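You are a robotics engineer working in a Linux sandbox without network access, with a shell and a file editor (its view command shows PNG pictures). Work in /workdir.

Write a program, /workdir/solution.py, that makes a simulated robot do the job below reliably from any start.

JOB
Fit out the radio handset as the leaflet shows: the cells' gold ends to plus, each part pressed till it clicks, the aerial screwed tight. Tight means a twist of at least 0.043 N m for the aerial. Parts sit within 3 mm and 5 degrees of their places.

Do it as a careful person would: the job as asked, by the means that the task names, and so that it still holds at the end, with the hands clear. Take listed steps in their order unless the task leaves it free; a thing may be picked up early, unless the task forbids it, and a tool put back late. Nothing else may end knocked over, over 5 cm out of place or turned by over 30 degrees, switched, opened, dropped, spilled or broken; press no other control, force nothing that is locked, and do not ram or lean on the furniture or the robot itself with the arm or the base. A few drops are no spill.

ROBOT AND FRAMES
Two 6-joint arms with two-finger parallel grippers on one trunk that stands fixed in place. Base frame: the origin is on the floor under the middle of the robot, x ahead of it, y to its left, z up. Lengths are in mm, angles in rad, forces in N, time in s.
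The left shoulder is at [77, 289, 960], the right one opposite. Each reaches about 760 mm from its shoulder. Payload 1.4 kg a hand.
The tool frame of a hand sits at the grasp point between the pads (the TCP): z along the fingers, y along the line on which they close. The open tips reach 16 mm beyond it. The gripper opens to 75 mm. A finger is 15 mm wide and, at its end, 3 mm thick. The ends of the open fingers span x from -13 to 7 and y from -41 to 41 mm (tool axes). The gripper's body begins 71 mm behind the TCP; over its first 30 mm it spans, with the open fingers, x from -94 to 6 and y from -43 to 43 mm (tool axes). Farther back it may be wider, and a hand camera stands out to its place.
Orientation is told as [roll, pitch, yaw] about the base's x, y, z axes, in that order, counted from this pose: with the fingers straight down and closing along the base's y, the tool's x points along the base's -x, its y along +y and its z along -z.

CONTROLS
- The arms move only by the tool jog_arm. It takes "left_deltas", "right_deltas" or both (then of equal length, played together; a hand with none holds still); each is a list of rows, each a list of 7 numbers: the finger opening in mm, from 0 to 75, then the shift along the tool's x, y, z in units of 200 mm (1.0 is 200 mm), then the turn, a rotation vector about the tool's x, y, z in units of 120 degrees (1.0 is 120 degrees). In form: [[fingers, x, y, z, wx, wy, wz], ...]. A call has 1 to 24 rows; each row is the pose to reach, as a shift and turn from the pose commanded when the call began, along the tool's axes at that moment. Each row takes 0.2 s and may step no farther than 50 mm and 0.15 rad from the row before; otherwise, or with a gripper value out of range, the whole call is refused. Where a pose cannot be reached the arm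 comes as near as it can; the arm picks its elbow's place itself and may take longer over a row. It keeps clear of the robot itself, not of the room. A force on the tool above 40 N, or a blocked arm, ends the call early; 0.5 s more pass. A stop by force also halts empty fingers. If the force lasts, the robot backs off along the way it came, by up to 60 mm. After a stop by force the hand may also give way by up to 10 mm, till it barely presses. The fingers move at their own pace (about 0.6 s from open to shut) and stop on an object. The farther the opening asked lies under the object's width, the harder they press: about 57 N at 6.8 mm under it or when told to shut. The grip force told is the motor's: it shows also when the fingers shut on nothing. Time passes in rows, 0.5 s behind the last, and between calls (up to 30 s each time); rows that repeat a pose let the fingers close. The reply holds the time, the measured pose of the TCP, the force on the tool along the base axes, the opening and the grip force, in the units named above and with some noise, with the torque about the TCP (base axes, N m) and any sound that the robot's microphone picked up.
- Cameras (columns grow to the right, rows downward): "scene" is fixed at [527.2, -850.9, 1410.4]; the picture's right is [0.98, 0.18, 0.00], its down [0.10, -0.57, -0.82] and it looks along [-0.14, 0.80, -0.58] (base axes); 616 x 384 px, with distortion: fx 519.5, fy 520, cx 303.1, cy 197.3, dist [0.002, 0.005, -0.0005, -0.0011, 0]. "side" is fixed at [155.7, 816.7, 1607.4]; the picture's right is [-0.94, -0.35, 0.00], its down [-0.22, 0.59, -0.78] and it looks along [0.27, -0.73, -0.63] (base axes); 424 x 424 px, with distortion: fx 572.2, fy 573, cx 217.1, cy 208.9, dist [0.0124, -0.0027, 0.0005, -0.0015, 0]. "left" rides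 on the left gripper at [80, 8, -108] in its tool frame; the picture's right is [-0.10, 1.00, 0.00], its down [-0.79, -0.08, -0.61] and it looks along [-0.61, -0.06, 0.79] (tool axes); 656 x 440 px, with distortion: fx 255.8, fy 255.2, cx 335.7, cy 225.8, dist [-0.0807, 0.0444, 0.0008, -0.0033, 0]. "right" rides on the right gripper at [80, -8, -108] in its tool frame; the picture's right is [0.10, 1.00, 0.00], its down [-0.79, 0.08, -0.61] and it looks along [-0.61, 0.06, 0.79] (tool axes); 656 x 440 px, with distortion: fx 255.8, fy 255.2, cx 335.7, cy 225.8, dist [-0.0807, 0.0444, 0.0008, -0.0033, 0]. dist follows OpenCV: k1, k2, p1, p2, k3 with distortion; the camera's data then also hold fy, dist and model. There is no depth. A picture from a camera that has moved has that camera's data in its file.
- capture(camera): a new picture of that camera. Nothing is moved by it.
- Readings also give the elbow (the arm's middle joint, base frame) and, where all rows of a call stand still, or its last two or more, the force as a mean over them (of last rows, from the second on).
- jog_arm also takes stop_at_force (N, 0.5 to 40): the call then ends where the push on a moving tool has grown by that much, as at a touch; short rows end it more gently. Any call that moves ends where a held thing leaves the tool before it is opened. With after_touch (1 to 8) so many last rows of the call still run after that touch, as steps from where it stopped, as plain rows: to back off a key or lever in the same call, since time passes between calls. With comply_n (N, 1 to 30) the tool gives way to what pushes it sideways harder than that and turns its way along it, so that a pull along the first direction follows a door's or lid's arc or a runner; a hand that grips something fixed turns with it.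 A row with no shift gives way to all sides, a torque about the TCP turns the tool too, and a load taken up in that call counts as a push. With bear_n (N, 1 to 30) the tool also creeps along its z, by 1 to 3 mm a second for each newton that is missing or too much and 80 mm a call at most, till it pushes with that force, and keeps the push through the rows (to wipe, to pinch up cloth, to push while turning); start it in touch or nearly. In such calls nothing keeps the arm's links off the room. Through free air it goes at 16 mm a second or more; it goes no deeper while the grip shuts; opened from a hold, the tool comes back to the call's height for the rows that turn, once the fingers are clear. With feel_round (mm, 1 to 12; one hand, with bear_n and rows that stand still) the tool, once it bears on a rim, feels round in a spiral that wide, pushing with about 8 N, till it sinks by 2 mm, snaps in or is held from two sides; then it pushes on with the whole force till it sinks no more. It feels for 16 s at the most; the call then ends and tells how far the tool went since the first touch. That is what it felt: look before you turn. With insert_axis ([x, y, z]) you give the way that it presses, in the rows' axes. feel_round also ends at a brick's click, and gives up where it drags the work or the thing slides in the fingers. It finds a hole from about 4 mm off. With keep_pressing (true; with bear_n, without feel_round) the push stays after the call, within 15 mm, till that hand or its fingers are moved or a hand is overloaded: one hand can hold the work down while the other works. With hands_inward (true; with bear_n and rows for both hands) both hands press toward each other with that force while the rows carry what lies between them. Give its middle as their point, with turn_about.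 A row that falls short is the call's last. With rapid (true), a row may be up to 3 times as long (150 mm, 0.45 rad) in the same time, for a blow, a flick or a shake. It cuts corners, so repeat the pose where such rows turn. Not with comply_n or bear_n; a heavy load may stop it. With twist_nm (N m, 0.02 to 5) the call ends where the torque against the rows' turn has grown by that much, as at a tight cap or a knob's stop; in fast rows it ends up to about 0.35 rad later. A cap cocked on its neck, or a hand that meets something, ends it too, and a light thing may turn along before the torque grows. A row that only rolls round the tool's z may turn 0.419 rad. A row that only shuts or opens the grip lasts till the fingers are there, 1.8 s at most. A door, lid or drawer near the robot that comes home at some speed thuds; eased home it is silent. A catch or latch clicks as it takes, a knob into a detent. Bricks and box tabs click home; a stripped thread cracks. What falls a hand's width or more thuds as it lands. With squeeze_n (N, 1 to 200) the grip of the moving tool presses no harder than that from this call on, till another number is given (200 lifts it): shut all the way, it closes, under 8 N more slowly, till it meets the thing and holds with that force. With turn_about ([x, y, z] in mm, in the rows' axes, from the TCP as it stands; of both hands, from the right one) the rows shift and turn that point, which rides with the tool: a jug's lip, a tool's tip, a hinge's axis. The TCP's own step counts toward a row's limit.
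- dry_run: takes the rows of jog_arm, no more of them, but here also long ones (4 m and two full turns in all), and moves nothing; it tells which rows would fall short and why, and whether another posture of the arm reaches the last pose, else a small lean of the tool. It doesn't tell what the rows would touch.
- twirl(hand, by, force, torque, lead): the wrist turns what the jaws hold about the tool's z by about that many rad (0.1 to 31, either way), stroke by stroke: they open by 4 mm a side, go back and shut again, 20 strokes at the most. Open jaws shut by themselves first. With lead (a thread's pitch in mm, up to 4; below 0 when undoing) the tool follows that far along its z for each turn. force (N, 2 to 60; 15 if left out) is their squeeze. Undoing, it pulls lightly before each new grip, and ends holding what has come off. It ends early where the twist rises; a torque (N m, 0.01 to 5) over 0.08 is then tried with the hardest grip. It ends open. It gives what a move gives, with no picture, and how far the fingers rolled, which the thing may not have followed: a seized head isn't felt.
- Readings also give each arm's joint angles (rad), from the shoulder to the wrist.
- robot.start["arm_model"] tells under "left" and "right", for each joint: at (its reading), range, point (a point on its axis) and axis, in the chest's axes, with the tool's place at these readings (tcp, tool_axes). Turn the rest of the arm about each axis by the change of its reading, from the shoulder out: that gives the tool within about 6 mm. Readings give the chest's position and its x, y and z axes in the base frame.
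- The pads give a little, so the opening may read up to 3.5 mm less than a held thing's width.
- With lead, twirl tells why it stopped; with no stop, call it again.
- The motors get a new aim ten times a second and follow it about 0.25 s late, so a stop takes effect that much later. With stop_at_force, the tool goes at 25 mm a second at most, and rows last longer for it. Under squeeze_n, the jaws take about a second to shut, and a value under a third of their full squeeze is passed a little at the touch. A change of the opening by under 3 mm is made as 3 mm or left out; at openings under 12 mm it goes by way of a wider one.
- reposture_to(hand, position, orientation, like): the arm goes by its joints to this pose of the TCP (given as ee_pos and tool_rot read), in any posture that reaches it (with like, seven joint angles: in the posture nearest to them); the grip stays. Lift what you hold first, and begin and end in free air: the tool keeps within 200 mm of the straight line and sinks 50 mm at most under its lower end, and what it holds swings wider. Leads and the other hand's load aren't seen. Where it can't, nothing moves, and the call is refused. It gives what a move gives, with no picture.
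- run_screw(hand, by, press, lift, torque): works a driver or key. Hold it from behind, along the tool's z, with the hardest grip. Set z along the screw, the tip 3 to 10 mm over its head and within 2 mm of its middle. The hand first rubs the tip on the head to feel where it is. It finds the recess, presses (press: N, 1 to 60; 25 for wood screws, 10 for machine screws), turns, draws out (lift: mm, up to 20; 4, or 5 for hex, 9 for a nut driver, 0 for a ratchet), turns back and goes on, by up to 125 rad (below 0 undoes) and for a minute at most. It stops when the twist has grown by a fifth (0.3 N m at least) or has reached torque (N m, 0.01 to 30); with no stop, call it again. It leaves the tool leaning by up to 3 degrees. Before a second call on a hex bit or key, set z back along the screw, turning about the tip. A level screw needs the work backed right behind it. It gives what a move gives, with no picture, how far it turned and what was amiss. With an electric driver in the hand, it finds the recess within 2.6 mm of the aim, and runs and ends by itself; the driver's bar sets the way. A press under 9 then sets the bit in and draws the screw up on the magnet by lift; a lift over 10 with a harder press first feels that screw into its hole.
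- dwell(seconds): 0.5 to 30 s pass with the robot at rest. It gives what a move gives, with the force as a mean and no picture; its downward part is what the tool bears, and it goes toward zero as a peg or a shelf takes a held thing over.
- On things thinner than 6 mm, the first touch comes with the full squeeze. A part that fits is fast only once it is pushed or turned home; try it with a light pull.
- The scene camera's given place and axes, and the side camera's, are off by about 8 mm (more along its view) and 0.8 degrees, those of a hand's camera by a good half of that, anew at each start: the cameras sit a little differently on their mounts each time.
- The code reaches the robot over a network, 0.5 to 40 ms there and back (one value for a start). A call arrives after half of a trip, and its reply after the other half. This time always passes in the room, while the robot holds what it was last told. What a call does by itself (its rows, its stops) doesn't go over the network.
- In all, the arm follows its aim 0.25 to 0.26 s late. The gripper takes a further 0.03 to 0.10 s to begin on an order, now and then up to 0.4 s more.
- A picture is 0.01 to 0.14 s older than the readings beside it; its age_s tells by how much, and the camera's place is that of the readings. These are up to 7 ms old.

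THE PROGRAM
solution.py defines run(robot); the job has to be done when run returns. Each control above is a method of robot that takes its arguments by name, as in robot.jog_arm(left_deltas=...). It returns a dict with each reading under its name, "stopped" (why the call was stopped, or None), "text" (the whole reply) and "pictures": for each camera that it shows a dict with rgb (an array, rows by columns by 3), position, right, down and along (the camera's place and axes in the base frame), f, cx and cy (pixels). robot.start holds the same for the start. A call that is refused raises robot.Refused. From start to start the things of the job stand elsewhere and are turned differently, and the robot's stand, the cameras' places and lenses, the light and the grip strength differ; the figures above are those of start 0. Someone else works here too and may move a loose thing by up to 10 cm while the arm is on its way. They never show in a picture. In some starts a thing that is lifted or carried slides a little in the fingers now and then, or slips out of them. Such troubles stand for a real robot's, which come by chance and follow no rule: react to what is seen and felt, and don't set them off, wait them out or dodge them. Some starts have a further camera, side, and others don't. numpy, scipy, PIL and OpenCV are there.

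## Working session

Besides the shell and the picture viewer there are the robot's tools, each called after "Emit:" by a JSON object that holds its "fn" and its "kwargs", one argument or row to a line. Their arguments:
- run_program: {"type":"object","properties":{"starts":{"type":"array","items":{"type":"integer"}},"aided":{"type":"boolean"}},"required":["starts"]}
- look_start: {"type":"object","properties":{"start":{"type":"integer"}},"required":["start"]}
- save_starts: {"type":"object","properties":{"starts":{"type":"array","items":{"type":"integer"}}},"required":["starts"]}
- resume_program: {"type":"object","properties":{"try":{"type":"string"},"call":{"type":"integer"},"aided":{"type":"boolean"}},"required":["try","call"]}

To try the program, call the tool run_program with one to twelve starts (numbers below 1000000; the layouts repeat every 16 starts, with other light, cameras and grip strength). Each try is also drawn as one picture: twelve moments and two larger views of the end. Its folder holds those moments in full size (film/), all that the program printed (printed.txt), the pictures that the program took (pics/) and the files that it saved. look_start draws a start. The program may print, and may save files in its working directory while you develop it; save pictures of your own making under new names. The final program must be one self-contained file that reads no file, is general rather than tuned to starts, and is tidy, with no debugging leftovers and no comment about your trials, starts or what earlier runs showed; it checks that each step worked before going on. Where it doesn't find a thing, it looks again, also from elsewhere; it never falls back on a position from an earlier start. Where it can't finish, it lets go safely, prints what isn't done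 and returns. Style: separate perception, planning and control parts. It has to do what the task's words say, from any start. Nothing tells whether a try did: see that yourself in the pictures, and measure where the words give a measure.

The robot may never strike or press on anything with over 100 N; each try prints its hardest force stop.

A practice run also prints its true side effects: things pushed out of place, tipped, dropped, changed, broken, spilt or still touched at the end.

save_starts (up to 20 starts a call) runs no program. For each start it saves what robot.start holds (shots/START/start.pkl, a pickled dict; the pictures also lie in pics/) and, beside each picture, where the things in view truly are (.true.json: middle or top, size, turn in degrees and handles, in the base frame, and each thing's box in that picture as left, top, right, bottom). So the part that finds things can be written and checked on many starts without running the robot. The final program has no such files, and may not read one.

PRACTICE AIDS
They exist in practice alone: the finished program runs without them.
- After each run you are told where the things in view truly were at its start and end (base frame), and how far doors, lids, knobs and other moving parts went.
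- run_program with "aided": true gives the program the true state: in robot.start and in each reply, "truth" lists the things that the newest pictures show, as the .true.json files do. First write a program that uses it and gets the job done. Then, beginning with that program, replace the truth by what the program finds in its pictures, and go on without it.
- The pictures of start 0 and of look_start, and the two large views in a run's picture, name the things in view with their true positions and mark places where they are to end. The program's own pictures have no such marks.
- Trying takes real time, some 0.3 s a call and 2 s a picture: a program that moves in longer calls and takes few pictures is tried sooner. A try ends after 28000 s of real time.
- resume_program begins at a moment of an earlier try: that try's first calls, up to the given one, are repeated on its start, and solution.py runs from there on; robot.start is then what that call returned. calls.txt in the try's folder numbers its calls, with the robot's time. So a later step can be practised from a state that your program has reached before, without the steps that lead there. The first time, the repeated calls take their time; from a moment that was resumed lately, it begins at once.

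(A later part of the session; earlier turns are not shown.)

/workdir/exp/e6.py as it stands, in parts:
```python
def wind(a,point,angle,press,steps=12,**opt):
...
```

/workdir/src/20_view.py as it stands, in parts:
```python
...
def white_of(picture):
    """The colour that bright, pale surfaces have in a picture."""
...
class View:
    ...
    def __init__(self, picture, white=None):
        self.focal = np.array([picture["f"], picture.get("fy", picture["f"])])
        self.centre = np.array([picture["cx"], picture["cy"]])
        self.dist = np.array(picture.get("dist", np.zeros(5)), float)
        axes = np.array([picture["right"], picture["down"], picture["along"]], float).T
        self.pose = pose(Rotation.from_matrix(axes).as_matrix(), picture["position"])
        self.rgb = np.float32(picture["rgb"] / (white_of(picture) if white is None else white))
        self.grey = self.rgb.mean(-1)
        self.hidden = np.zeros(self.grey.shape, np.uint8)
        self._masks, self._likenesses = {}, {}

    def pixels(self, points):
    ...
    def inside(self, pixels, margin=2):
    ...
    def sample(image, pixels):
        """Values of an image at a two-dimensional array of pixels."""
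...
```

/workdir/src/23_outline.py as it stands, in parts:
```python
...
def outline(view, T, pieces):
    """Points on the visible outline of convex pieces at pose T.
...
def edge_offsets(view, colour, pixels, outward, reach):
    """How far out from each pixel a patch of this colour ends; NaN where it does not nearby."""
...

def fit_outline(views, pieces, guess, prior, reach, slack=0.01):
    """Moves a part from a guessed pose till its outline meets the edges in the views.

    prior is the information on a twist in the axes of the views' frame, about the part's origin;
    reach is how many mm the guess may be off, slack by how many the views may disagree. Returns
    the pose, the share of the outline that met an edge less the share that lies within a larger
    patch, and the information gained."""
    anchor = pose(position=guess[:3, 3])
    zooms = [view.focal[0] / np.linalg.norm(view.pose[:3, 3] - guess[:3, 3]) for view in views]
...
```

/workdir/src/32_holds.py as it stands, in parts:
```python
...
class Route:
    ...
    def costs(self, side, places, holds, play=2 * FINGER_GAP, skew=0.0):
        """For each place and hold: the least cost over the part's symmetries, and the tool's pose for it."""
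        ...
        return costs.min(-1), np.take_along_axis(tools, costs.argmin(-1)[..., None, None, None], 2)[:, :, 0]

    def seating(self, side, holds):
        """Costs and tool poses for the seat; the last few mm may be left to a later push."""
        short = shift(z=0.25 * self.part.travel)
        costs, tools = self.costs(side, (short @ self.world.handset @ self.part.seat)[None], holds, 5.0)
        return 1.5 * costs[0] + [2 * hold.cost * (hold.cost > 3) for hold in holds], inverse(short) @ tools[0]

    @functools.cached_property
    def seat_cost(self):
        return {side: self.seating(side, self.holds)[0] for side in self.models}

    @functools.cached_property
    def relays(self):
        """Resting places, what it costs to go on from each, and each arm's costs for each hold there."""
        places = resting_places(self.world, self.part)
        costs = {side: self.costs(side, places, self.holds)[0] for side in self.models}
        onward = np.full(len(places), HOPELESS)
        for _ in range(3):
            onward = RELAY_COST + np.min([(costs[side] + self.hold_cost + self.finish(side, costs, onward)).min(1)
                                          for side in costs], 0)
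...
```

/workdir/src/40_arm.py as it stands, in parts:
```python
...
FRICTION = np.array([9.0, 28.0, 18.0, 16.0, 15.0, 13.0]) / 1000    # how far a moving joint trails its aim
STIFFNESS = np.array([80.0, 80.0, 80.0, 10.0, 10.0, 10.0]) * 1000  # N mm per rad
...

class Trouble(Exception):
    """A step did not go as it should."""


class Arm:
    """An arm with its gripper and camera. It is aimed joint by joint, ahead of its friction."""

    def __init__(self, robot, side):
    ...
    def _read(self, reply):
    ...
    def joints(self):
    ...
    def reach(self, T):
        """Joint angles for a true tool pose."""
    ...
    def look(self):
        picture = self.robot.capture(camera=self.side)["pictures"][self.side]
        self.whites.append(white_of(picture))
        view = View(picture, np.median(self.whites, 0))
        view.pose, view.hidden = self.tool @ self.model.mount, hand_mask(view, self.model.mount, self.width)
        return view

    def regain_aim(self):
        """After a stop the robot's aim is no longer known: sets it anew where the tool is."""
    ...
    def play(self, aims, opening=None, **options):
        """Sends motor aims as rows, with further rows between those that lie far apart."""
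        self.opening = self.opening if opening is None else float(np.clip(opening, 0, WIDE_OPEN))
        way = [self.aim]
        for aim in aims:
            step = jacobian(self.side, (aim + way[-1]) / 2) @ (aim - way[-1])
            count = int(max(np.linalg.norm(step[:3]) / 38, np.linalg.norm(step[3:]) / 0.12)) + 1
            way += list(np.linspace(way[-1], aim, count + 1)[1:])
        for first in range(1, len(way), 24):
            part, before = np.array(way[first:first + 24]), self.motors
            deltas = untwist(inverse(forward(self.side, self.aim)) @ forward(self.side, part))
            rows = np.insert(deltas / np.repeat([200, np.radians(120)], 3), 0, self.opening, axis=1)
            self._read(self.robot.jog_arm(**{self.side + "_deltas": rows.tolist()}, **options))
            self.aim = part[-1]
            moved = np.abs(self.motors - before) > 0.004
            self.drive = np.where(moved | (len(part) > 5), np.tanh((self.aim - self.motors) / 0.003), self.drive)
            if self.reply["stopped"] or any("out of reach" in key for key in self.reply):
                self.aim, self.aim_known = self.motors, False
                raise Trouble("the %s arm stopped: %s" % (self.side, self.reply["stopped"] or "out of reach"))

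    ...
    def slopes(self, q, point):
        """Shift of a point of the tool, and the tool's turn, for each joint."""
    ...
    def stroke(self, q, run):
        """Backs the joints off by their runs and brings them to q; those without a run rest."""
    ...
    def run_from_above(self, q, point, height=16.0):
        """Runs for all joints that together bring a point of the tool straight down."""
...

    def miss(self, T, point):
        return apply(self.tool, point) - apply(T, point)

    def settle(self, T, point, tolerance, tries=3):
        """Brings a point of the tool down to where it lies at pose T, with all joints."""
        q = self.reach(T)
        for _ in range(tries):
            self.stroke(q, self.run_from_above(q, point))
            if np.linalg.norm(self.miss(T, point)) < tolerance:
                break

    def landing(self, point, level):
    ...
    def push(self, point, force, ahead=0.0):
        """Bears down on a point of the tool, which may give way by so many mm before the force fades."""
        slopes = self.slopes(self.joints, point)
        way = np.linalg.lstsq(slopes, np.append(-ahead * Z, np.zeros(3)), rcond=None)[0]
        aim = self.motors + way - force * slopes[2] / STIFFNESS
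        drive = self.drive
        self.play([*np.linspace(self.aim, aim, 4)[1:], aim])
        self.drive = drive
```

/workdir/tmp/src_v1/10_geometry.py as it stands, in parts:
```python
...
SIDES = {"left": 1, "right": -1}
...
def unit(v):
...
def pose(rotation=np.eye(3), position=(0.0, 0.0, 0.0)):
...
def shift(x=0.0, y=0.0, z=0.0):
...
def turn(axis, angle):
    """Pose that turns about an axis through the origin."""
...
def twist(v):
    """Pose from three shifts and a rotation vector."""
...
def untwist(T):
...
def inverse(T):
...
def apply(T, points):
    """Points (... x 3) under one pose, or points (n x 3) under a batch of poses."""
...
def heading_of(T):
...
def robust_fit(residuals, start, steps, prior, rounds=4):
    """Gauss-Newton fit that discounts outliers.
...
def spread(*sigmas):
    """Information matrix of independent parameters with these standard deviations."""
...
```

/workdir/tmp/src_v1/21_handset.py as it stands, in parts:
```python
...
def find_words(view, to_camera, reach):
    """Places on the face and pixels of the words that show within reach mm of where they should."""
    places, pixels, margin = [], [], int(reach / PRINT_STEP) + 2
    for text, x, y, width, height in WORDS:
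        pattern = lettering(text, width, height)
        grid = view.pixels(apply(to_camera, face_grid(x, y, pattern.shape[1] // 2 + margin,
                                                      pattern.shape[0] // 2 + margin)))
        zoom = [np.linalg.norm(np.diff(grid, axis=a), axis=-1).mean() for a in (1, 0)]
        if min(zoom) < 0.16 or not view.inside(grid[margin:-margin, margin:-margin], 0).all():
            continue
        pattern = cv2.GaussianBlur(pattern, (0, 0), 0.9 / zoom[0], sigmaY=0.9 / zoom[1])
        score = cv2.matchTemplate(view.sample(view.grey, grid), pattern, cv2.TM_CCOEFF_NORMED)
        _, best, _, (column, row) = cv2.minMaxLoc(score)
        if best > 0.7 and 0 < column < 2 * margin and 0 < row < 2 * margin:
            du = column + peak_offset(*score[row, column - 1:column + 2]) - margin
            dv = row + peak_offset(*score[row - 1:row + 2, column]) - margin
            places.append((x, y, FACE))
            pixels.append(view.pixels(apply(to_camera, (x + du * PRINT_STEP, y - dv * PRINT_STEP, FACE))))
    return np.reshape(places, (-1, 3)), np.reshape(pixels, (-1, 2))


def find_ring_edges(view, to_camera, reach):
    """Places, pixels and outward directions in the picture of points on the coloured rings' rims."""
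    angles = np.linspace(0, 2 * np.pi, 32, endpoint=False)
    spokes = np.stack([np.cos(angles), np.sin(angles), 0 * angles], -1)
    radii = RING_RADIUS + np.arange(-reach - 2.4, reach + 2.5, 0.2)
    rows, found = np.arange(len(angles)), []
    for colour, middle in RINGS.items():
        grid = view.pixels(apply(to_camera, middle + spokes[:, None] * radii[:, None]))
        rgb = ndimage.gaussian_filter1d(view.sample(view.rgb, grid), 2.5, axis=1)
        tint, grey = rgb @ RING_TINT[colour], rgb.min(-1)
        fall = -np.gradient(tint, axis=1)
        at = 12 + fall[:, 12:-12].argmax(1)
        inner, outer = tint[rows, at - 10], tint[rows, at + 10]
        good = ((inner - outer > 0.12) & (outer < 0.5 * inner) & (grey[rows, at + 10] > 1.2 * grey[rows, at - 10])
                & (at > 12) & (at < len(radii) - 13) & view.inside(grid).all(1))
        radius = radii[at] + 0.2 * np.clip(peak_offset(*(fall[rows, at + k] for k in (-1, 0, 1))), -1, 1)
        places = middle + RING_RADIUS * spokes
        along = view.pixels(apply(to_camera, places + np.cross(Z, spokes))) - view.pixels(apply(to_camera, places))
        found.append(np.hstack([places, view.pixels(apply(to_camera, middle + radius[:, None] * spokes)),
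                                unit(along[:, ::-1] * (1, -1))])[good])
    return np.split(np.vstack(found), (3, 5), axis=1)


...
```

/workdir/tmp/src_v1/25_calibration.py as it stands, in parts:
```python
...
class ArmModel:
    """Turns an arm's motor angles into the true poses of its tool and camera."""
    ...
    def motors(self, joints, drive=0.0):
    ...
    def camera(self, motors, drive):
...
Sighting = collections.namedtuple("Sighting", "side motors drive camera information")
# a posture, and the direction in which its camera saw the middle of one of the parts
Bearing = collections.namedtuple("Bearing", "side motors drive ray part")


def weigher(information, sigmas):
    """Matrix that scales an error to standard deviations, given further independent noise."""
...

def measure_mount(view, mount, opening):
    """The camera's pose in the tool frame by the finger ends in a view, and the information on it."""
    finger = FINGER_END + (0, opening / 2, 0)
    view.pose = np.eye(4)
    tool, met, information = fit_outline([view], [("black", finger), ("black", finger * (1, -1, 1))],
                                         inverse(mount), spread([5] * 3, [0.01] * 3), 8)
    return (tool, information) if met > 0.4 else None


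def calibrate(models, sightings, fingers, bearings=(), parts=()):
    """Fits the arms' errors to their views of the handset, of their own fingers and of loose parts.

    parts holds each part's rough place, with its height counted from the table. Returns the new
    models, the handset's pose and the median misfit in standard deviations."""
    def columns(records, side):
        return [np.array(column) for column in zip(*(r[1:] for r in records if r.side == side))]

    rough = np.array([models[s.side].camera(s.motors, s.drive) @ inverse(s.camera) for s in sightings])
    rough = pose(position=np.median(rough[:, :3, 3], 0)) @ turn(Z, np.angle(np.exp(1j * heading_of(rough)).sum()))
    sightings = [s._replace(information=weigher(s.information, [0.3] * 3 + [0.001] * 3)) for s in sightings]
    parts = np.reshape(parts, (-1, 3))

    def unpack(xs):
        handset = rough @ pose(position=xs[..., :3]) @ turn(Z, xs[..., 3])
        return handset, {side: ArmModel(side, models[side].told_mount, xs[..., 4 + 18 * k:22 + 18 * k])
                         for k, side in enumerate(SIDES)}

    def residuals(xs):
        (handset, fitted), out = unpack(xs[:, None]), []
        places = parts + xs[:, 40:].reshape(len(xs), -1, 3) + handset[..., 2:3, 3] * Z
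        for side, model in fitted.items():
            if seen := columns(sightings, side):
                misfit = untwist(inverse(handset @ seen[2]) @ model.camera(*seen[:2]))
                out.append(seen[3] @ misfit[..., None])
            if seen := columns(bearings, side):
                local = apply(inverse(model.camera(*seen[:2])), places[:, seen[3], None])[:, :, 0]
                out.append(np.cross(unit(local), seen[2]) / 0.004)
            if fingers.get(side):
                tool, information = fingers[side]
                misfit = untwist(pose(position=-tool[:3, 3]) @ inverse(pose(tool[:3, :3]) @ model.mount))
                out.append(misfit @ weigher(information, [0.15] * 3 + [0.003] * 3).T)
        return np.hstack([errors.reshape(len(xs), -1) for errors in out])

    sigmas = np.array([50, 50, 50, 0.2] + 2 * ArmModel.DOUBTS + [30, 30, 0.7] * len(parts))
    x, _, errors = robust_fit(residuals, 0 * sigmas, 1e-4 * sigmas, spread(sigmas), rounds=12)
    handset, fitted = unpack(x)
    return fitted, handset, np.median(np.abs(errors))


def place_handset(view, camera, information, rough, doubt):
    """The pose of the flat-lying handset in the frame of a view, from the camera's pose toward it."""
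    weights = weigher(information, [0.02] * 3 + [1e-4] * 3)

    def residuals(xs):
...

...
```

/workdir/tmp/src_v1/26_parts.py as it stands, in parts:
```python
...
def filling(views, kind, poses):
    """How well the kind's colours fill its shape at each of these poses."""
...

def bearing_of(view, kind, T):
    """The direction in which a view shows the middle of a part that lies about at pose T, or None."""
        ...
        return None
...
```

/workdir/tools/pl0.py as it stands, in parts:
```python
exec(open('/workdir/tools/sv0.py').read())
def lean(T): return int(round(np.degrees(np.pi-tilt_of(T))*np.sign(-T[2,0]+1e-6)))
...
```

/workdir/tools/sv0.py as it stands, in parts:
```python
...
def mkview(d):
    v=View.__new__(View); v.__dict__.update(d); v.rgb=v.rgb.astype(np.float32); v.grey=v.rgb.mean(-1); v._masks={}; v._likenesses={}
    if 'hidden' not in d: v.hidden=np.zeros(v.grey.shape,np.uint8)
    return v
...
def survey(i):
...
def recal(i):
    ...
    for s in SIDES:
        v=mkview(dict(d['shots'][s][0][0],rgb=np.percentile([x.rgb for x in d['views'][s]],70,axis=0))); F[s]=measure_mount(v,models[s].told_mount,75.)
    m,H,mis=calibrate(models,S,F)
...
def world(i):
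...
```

View /workdir/tmp/a.png

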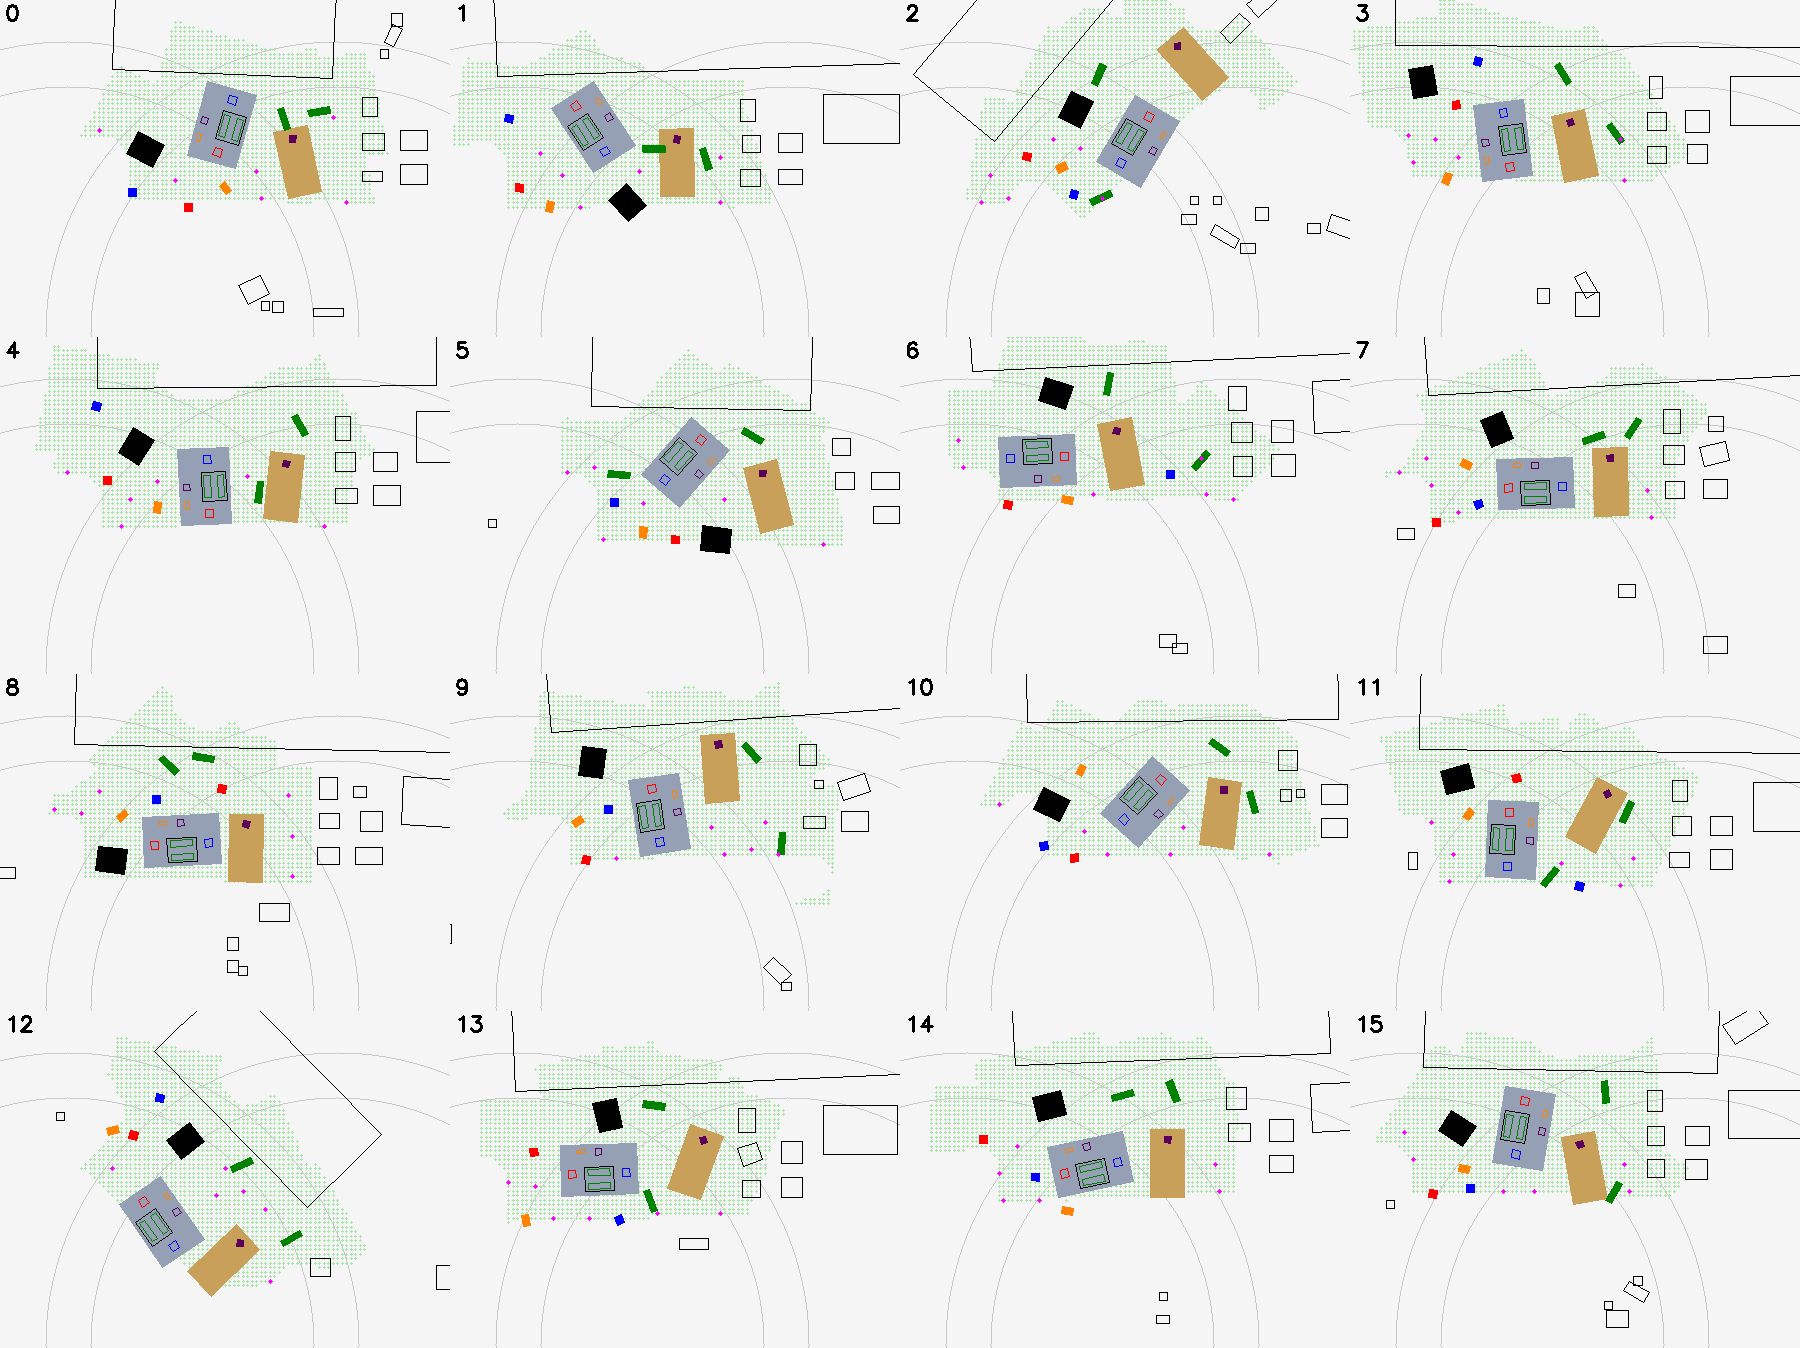

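```bash
cd /workdir && python3 - <<'EOF'
def edit(p,*pairs):
    s=open(p).read()
    for a,b in pairs:
        assert s.count(a)==1,(p,a,s.count(a)); s=s.replace(a,b)
    open(p,'w').write(s)
def cut(p,a,b=None,new=''):
    s=open(p).read(); i=s.index(a); j=s.index(b,i) if b else len(s); open(p,'w').write(s[:i]+new+s[j:])
edit('src/21_handset.py',
 ('''        if min(zoom) < 0.16 or not view.inside(grid[margin:-margin, margin:-margin], 0).all():
            continue
''','''        letters = grid[margin:-margin, margin:-margin]
        if min(zoom) < 0.16 or not view.inside(letters, 0).all() or view.sample(view.hidden, letters).mean() > 50:
            continue
'''),
 ('''& view.inside(grid).all(1))''','''& view.inside(grid).all(1)
                & (view.sample(view.hidden, grid)[rows, at] == 0))'''))
# calibration: no bearings; simpler handset placing
edit('src/25_calibration.py',
 ('''# a posture, and the direction in which its camera saw the middle of one of the parts
Bearing = collections.namedtuple("Bearing", "side motors drive ray part")
''',''),
 ('''def calibrate(models, sightings, fingers, bearings=(), parts=()):
    """Fits the arms' errors to their views of the handset, of their own fingers and of loose parts.

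    parts holds each part's rough place, with its height counted from the table. Returns the new
    models, the handset's pose and the median misfit in standard deviations."""
    def columns(records, side):
        return [np.array(column) for column in zip(*(r[1:] for r in records if r.side == side))]

''','''def calibrate(models, sightings, fingers):
    """Fits the arms' errors to their views of the handset and of their own fingers.

    Returns the new models, the handset's pose and the typical misfit in standard deviations."""
'''),
 ('''    parts = np.reshape(parts, (-1, 3))
''',''),
 ('''        places = parts + xs[:, 40:].reshape(len(xs), -1, 3) + handset[..., 2:3, 3] * Z
''',''),
 ('''            if seen := columns(sightings, side):''','''            if seen := [np.array(column) for column in zip(*(s[1:] for s in sightings if s.side == side))]:'''),
 ('''            if seen := columns(bearings, side):
                local = apply(inverse(model.camera(*seen[:2])), places[:, seen[3], None])[:, :, 0]
                out.append(np.cross(unit(local), seen[2]) / 0.004)
''',''),
 (''' + [30, 30, 0.7] * len(parts))''',')'),
 ('np.median(np.abs(errors))','np.percentile(np.abs(errors), 80)'),
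 ('''    view.pose = np.eye(4)
    tool, met, information = fit_outline([view], [("black", finger), ("black", finger * (1, -1, 1))],
                                         inverse(mount), spread([5] * 3, [0.01] * 3), 8)
''','''    tool, met, information = fit_outline([view], [("black", finger), ("black", finger * (1, -1, 1))],
                                         inverse(mount), spread([5] * 3, [0.01] * 3), 8)
'''),
 ('''def measure_mount(view, mount, opening):
    """The camera's pose in the tool frame by the finger ends in a view, and the information on it."""
''','''def measure_mount(views, mount, opening):
    """The tool's pose in its camera's frame by the finger ends in the views, and the information on it."""
    view = views[0].repainted(np.percentile([view.rgb for view in views], 70, axis=0))
'''))
cut('src/25_calibration.py','def place_handset',None,'''def place_handset(view, camera, information, rough, table, doubt):
    """The pose of the handset in the frame of a view, from the camera's pose toward it and from
    its lying flat on the table within doubt mm of a rough pose."""
    weights = weigher(information, [0.02] * 3 + [1e-4] * 3)
    rough = shift(*rough[:2, 3], table) @ turn(Z, heading_of(rough))

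    def residuals(xs):
        return untwist(inverse(rough @ twist(xs) @ camera) @ view.pose) @ weights.T

    prior = spread([doubt, doubt, 0.8, 0.006, 0.006, doubt / 120])
    first = untwist(inverse(rough) @ view.pose @ inverse(camera))
    return rough @ twist(robust_fit(residuals, first, [0.01] * 3 + [1e-4] * 3, prior, rounds=5)[0])


''')
edit('src/20_view.py',
 ('''        self.rgb = np.float32(picture["rgb"] / (white_of(picture) if white is None else white))
        self.grey = self.rgb.mean(-1)
        self.hidden = np.zeros(self.grey.shape, np.uint8)
        self._masks, self._likenesses = {}, {}
''','''        self._paint(picture["rgb"] / (white_of(picture) if white is None else white))

    def _paint(self, rgb):
        self.rgb = np.float32(rgb)
        self.grey = self.rgb.mean(-1)
        self.hsv = np.moveaxis(cv2.cvtColor(cv2.GaussianBlur(self.rgb, (0, 0), 0.8), cv2.COLOR_RGB2HSV), -1, 0)
        self.hidden = np.zeros(self.grey.shape, np.uint8)
        self._masks, self._likenesses = {}, {}

    def repainted(self, rgb):
        """Another picture through the same lens, in the camera's own frame."""
        other = copy.copy(self)
        other.pose = np.eye(4)
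        other._paint(rgb)
        return other
'''),
 ('''    @functools.cached_property
    def hsv(self):
        return np.moveaxis(cv2.cvtColor(cv2.GaussianBlur(self.rgb, (0, 0), 0.8), cv2.COLOR_RGB2HSV), -1, 0)

''',''))
edit('src/23_outline.py',('def fit_outline(','''def outline_match(view, pieces, T):
    """The share of a part's outline at pose T that lies on edges."""
    offsets = [edge_offsets(view, colour, pixels, outward, 2) for colour, _, pixels, outward in outline(view, T, pieces)]
    return np.mean(np.abs(np.hstack(offsets + [np.nan])) < 1.2)


def fit_outline('''))
cut('src/26_parts.py','def bearing_of',None,'''def spot_part(view, kind, rough, doubt):
    """The pose of a part that rests within doubt mm of a rough pose, from one near view; None if it is not there."""
    T, match, _ = fit_outline([view], kind.pieces, rough, spread([doubt, doubt, 0.6, 0.003, 0.003, doubt / 40]),
                              2 + 1.2 * doubt)
    return T if match > 0.45 and filling([view], kind, T[None])[0] > 0.25 else None


def spot_held_part(view, mount, kind, held, slides, sure):
    """A held part's pose in the tool frame, and how well it matches. It was at held, and may since have
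    slid in these directions or swung between the pads. If that pose was sure, it stands till it fits badly."""
    view = copy.copy(view)
    view.pose = mount
    modes = np.array([np.append(2.5 * slide * (1, 0, 1), np.zeros(3)) for slide in slides]
                     + [0.05 * np.append(np.cross(Y, held[:3, 3] - 10 * Z), Y)])
    prior = np.linalg.inv(modes.T @ modes + np.diag(np.square([0.7, 0.4, 0.7, 0.012, 0.001, 0.012])))
    before = outline_match(view, kind.pieces, held)
    fits = [fit_outline([view], kind.pieces, held, prior, reach)[:2] for reach in (3.0, 7.0, 12.0)]
    T, match = max(fits, key=lambda fit: fit[1] - 0.01 * np.linalg.norm((fit[0] - held)[:3, 3]))
    if match < 0.4 or (sure and outline_match(view, kind.pieces, T) < before + 0.2):
        return held, max(before, match)
    return T, match


''')
edit('src/32_holds.py',('''        return 1.5 * costs[0] + [2 * hold.cost * (hold.cost > 3) for hold in holds], inverse(short) @ tools[0]''',
'''        off_centre = np.array([hold.cost > 3 for hold in holds])
        grazing_view = np.maximum(-tools[0, :, 2, 0] - 0.55, 0)
        return 1.5 * costs[0] + 8 * off_centre + 30 * grazing_view, inverse(short) @ tools[0]'''))
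edit('src/40_arm.py',
 ('''class Trouble(Exception):
    """A step did not go as it should."""
''','''class Trouble(Exception):
    """A step did not go as it should."""


class Lost(Trouble):
    """A thing is not where it should be."""
'''),
 ('''        picture = self.robot.capture(camera=self.side)["pictures"][self.side]
        self.whites.append''','''        self._read(self.robot.capture(camera=self.side))
        picture = self.reply["pictures"][self.side]
        self.whites.append'''),
 ('''            self._read(self.robot.jog_arm(**{self.side + "_deltas": rows.tolist()}, **options))
''','''            try:
                self._read(self.robot.jog_arm(**{self.side + "_deltas": rows.tolist()}, **options))
            except self.robot.Refused as refusal:
                raise Trouble("the %s arm refused a move: %s" % (self.side, refusal))
'''),
 ('''    def settle(self, T, point, tolerance, tries=3):
        """Brings a point of the tool down to where it lies at pose T, with all joints."""
        q = self.reach(T)
        for _ in range(tries):
            self.stroke(q, self.run_from_above(q, point))
            if np.linalg.norm(self.miss(T, point)) < tolerance:
                break
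''','''    def settle(self, T, point, tolerance, tries=4):
        """Brings a point of the tool down to where it lies at pose T, with all joints; returns the miss."""
        if not self.aim_known:
            self.regain_aim()
        q = self.reach(T)
        for attempt in range(tries):
            self.stroke(q, self.run_from_above(q, point))
            miss = np.linalg.norm(apply(self.tool, point) - apply(T, point))
            if miss < tolerance * (1 + 0.2 * attempt):
                break
        return miss
'''),
 ('''    def miss(self, T, point):
        return apply(self.tool, point) - apply(T, point)

''',''))
open('src/40_arm.py','a').write('''    def wind(self, point, angle, press=0.0, twist=None):
        """Turns the tool about the upright through one of its points while it bears down with a force.
        Returns whether the turn ended early because the torque against it grew by twist N m."""
        axis = pose(position=apply(self.tool, point))
        q = self.reach(axis @ turn(Z, np.linspace(0, angle, int(abs(angle) / 0.08) + 3)) @ inverse(axis) @ self.tool)
        drive = np.tanh(np.diff(q, axis=0) / 0.001)
        load = press * np.array([self.slopes(joints, point)[2] for joints in q[1:]]) / STIFFNESS
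        aims = self.model.motors(q[1:], drive) + 0.85 * FRICTION * drive - load
        try:
            self.play([*aims, aims[-1]], **({"twist_nm": twist} if twist else {}))
        except Trouble:
            if twist and any(word in str(self.reply["stopped"]) for word in ("twist", "torque")):
                return True
            raise
        return False


''')
s=open('src/40_arm.py').read().replace('        self.drive = drive\n\n\n    def wind','        self.drive = drive\n\n    def wind'); open('src/40_arm.py','w').write(s)
s=open('tools/sv0.py').read()
s=s.replace("v.rgb=v.rgb.astype(np.float32); v.grey=v.rgb.mean(-1); v._masks={}; v._likenesses={}\n    if 'hidden' not in d: v.hidden=np.zeros(v.grey.shape,np.uint8)","v._paint(v.rgb)\n    if 'hidden' in d: v.hidden=d['hidden']")
s=s.replace("""v=mkview(dict(d['shots'][s][0][0],rgb=np.percentile([x.rgb for x in d['views'][s]],70,axis=0))); F[s]=measure_mount(v,models[s].told_mount,75.)""","F[s]=measure_mount(d['views'][s],models[s].told_mount,75.)")
open('tools/sv0.py','w').write(s)
EOF
tail -32 src/40_arm.py | head -20; cat > tools/cal9.py <<'EOF'
exec(open('/workdir/tools/sv0.py').read())
for i in range(0,16):
    d=survey(i); w,M=world(i); models={s:ArmModel(s,d['models'][s][0]) for s in SIDES}; S=[Sighting(s,*x[-4:]) for s in SIDES for x in d['seen'][s]]
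    F={s:measure_mount(d['views'][s],models[s].told_mount,75.) for s in SIDES}; m,H,mis=calibrate(models,S,F)
    print(i,[len(d['seen'][s]) for s in SIDES],'%.2f'%mis,H[:3,3]-w.handset[:3,3],[F[s] is not None for s in SIDES],[m[s].errors[6:9] for s in SIDES])
EOF
OMP_NUM_THREADS=1 python3 tools/cal9.py
```

```text
        start[1] = self.motors[1] + 0.7 * FRICTION[1]
        end[1] = self.motors[1] + FRICTION[1] - depth / self.slopes(self.joints, point)[2, 1]
        drive = self.drive
        self.play([*np.linspace(start, end, 5), end])
        self.drive = np.where(np.arange(6) == 1, 1.0, drive)

    def push(self, point, force, ahead=0.0):
        """Bears down on a point of the tool, which may give way by so many mm before the force fades."""
        slopes = self.slopes(self.joints, point)
        way = np.linalg.lstsq(slopes, np.append(-ahead * Z, np.zeros(3)), rcond=None)[0]
        aim = self.motors + way - force * slopes[2] / STIFFNESS
        drive = self.drive
        self.play([*np.linspace(self.aim, aim, 4)[1:], aim])
        self.drive = drive

    def wind(self, point, angle, press=0.0, twist=None):
        """Turns the tool about the upright through one of its points while it bears down with a force.
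        Returns whether the turn ended early because the torque against it grew by twist N m."""
        axis = pose(position=apply(self.tool, point))
        q = self.reach(axis @ turn(Z, np.linspace(0, angle, int(abs(angle) / 0.08) + 3)) @ inverse(axis) @ self.tool)
0 [6, 11] 0.78 [-0.02 -0.01 -0.01] [True, True] [array([ 4.32,  3.2 , -1.31]), array([ 1.  , -0.39,  2.9 ])]
1 [11, 5] 0.78 [ 0.02 -0.05  0.  ] [True, True] [array([ 0.2 ,  4.85, -2.38]), array([0.85, 1.42, 1.94])]
2 [8, 12] 0.86 [-0.01 -0.01 -0.  ] [True, True] [array([-2.43,  0.61, -1.67]), array([ 1.97, -1.19,  0.55])]
3 [13, 9] 1.00 [-0.02  0.03 -0.  ] [True, True] [array([-5.46, -0.57, -1.04]), array([-0.83, -4.96,  1.73])]
4 [11, 11] 0.92 [ 0.01 -0.02  0.01] [True, True] [array([-2.49,  2.96, -0.06]), array([ 3.21, -2.44, -4.32])]
5 [5, 12] 0.94 [-0.01 -0.01  0.01] [True, True] [array([1.13, 3.67, 1.08]), array([-6.89,  1.47,  4.85])]
6 [13, 11] 0.97 [ 0.03 -0.09  0.01] [True, True] [array([-4.04,  1.29, -4.58]), array([-0.43, -4.56, -0.37])]
7 [12, 11] 0.90 [ 0.   -0.04 -0.  ] [True, True] [array([-4.82,  1.  , -0.11]), array([ 3.29,  0.27, -5.93])]
8 [10, 11] 0.93 [0.   0.02 0.01] [True, True] [array([ 3.23, -1.52,  6.17]), array([ 1.02,  2.16, -1.18])]
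9 [11, 11] 1.16 [-0.   -0.09 -0.  ] [True, True] [array([ 1.77, -1.34, -3.75]), array([-3.16,  1.07, -2.49])]
10 [4, 12] 0.75 [-0.   -0.03 -0.  ] [True, True] [array([1.08, 0.36, 3.99]), array([0.03, 0.51, 1.28])]
11 [9, 12] 1.00 [0.   0.06 0.02] [True, True] [array([-3.7 ,  6.27, -0.61]), array([-0.69, -2.89, -2.04])]
12 [8, 10] 0.97 [ 0.03 -0.03  0.01] [True, True] [array([ 0.84, -1.88,  1.16]), array([ 0.3 , -0.79, -8.34])]
13 [12, 11] 0.94 [-0.05 -0.21  0.07] [True, True] [array([ -0.13,  -0.16, -14.45]), array([ 2.24, -4.59,  2.65])]
14 [11, 12] 0.96 [ 0.01 -0.07  0.  ] [True, True] [array([-0.62,  3.74, -0.94]), array([-0.65,  3.84,  2.16])]
15 [7, 11] 1.05 [-0.    0.04  0.01] [True, True] [array([0.51, 2.85, 3.43]), array([-6.46,  0.01,  6.96])]
```

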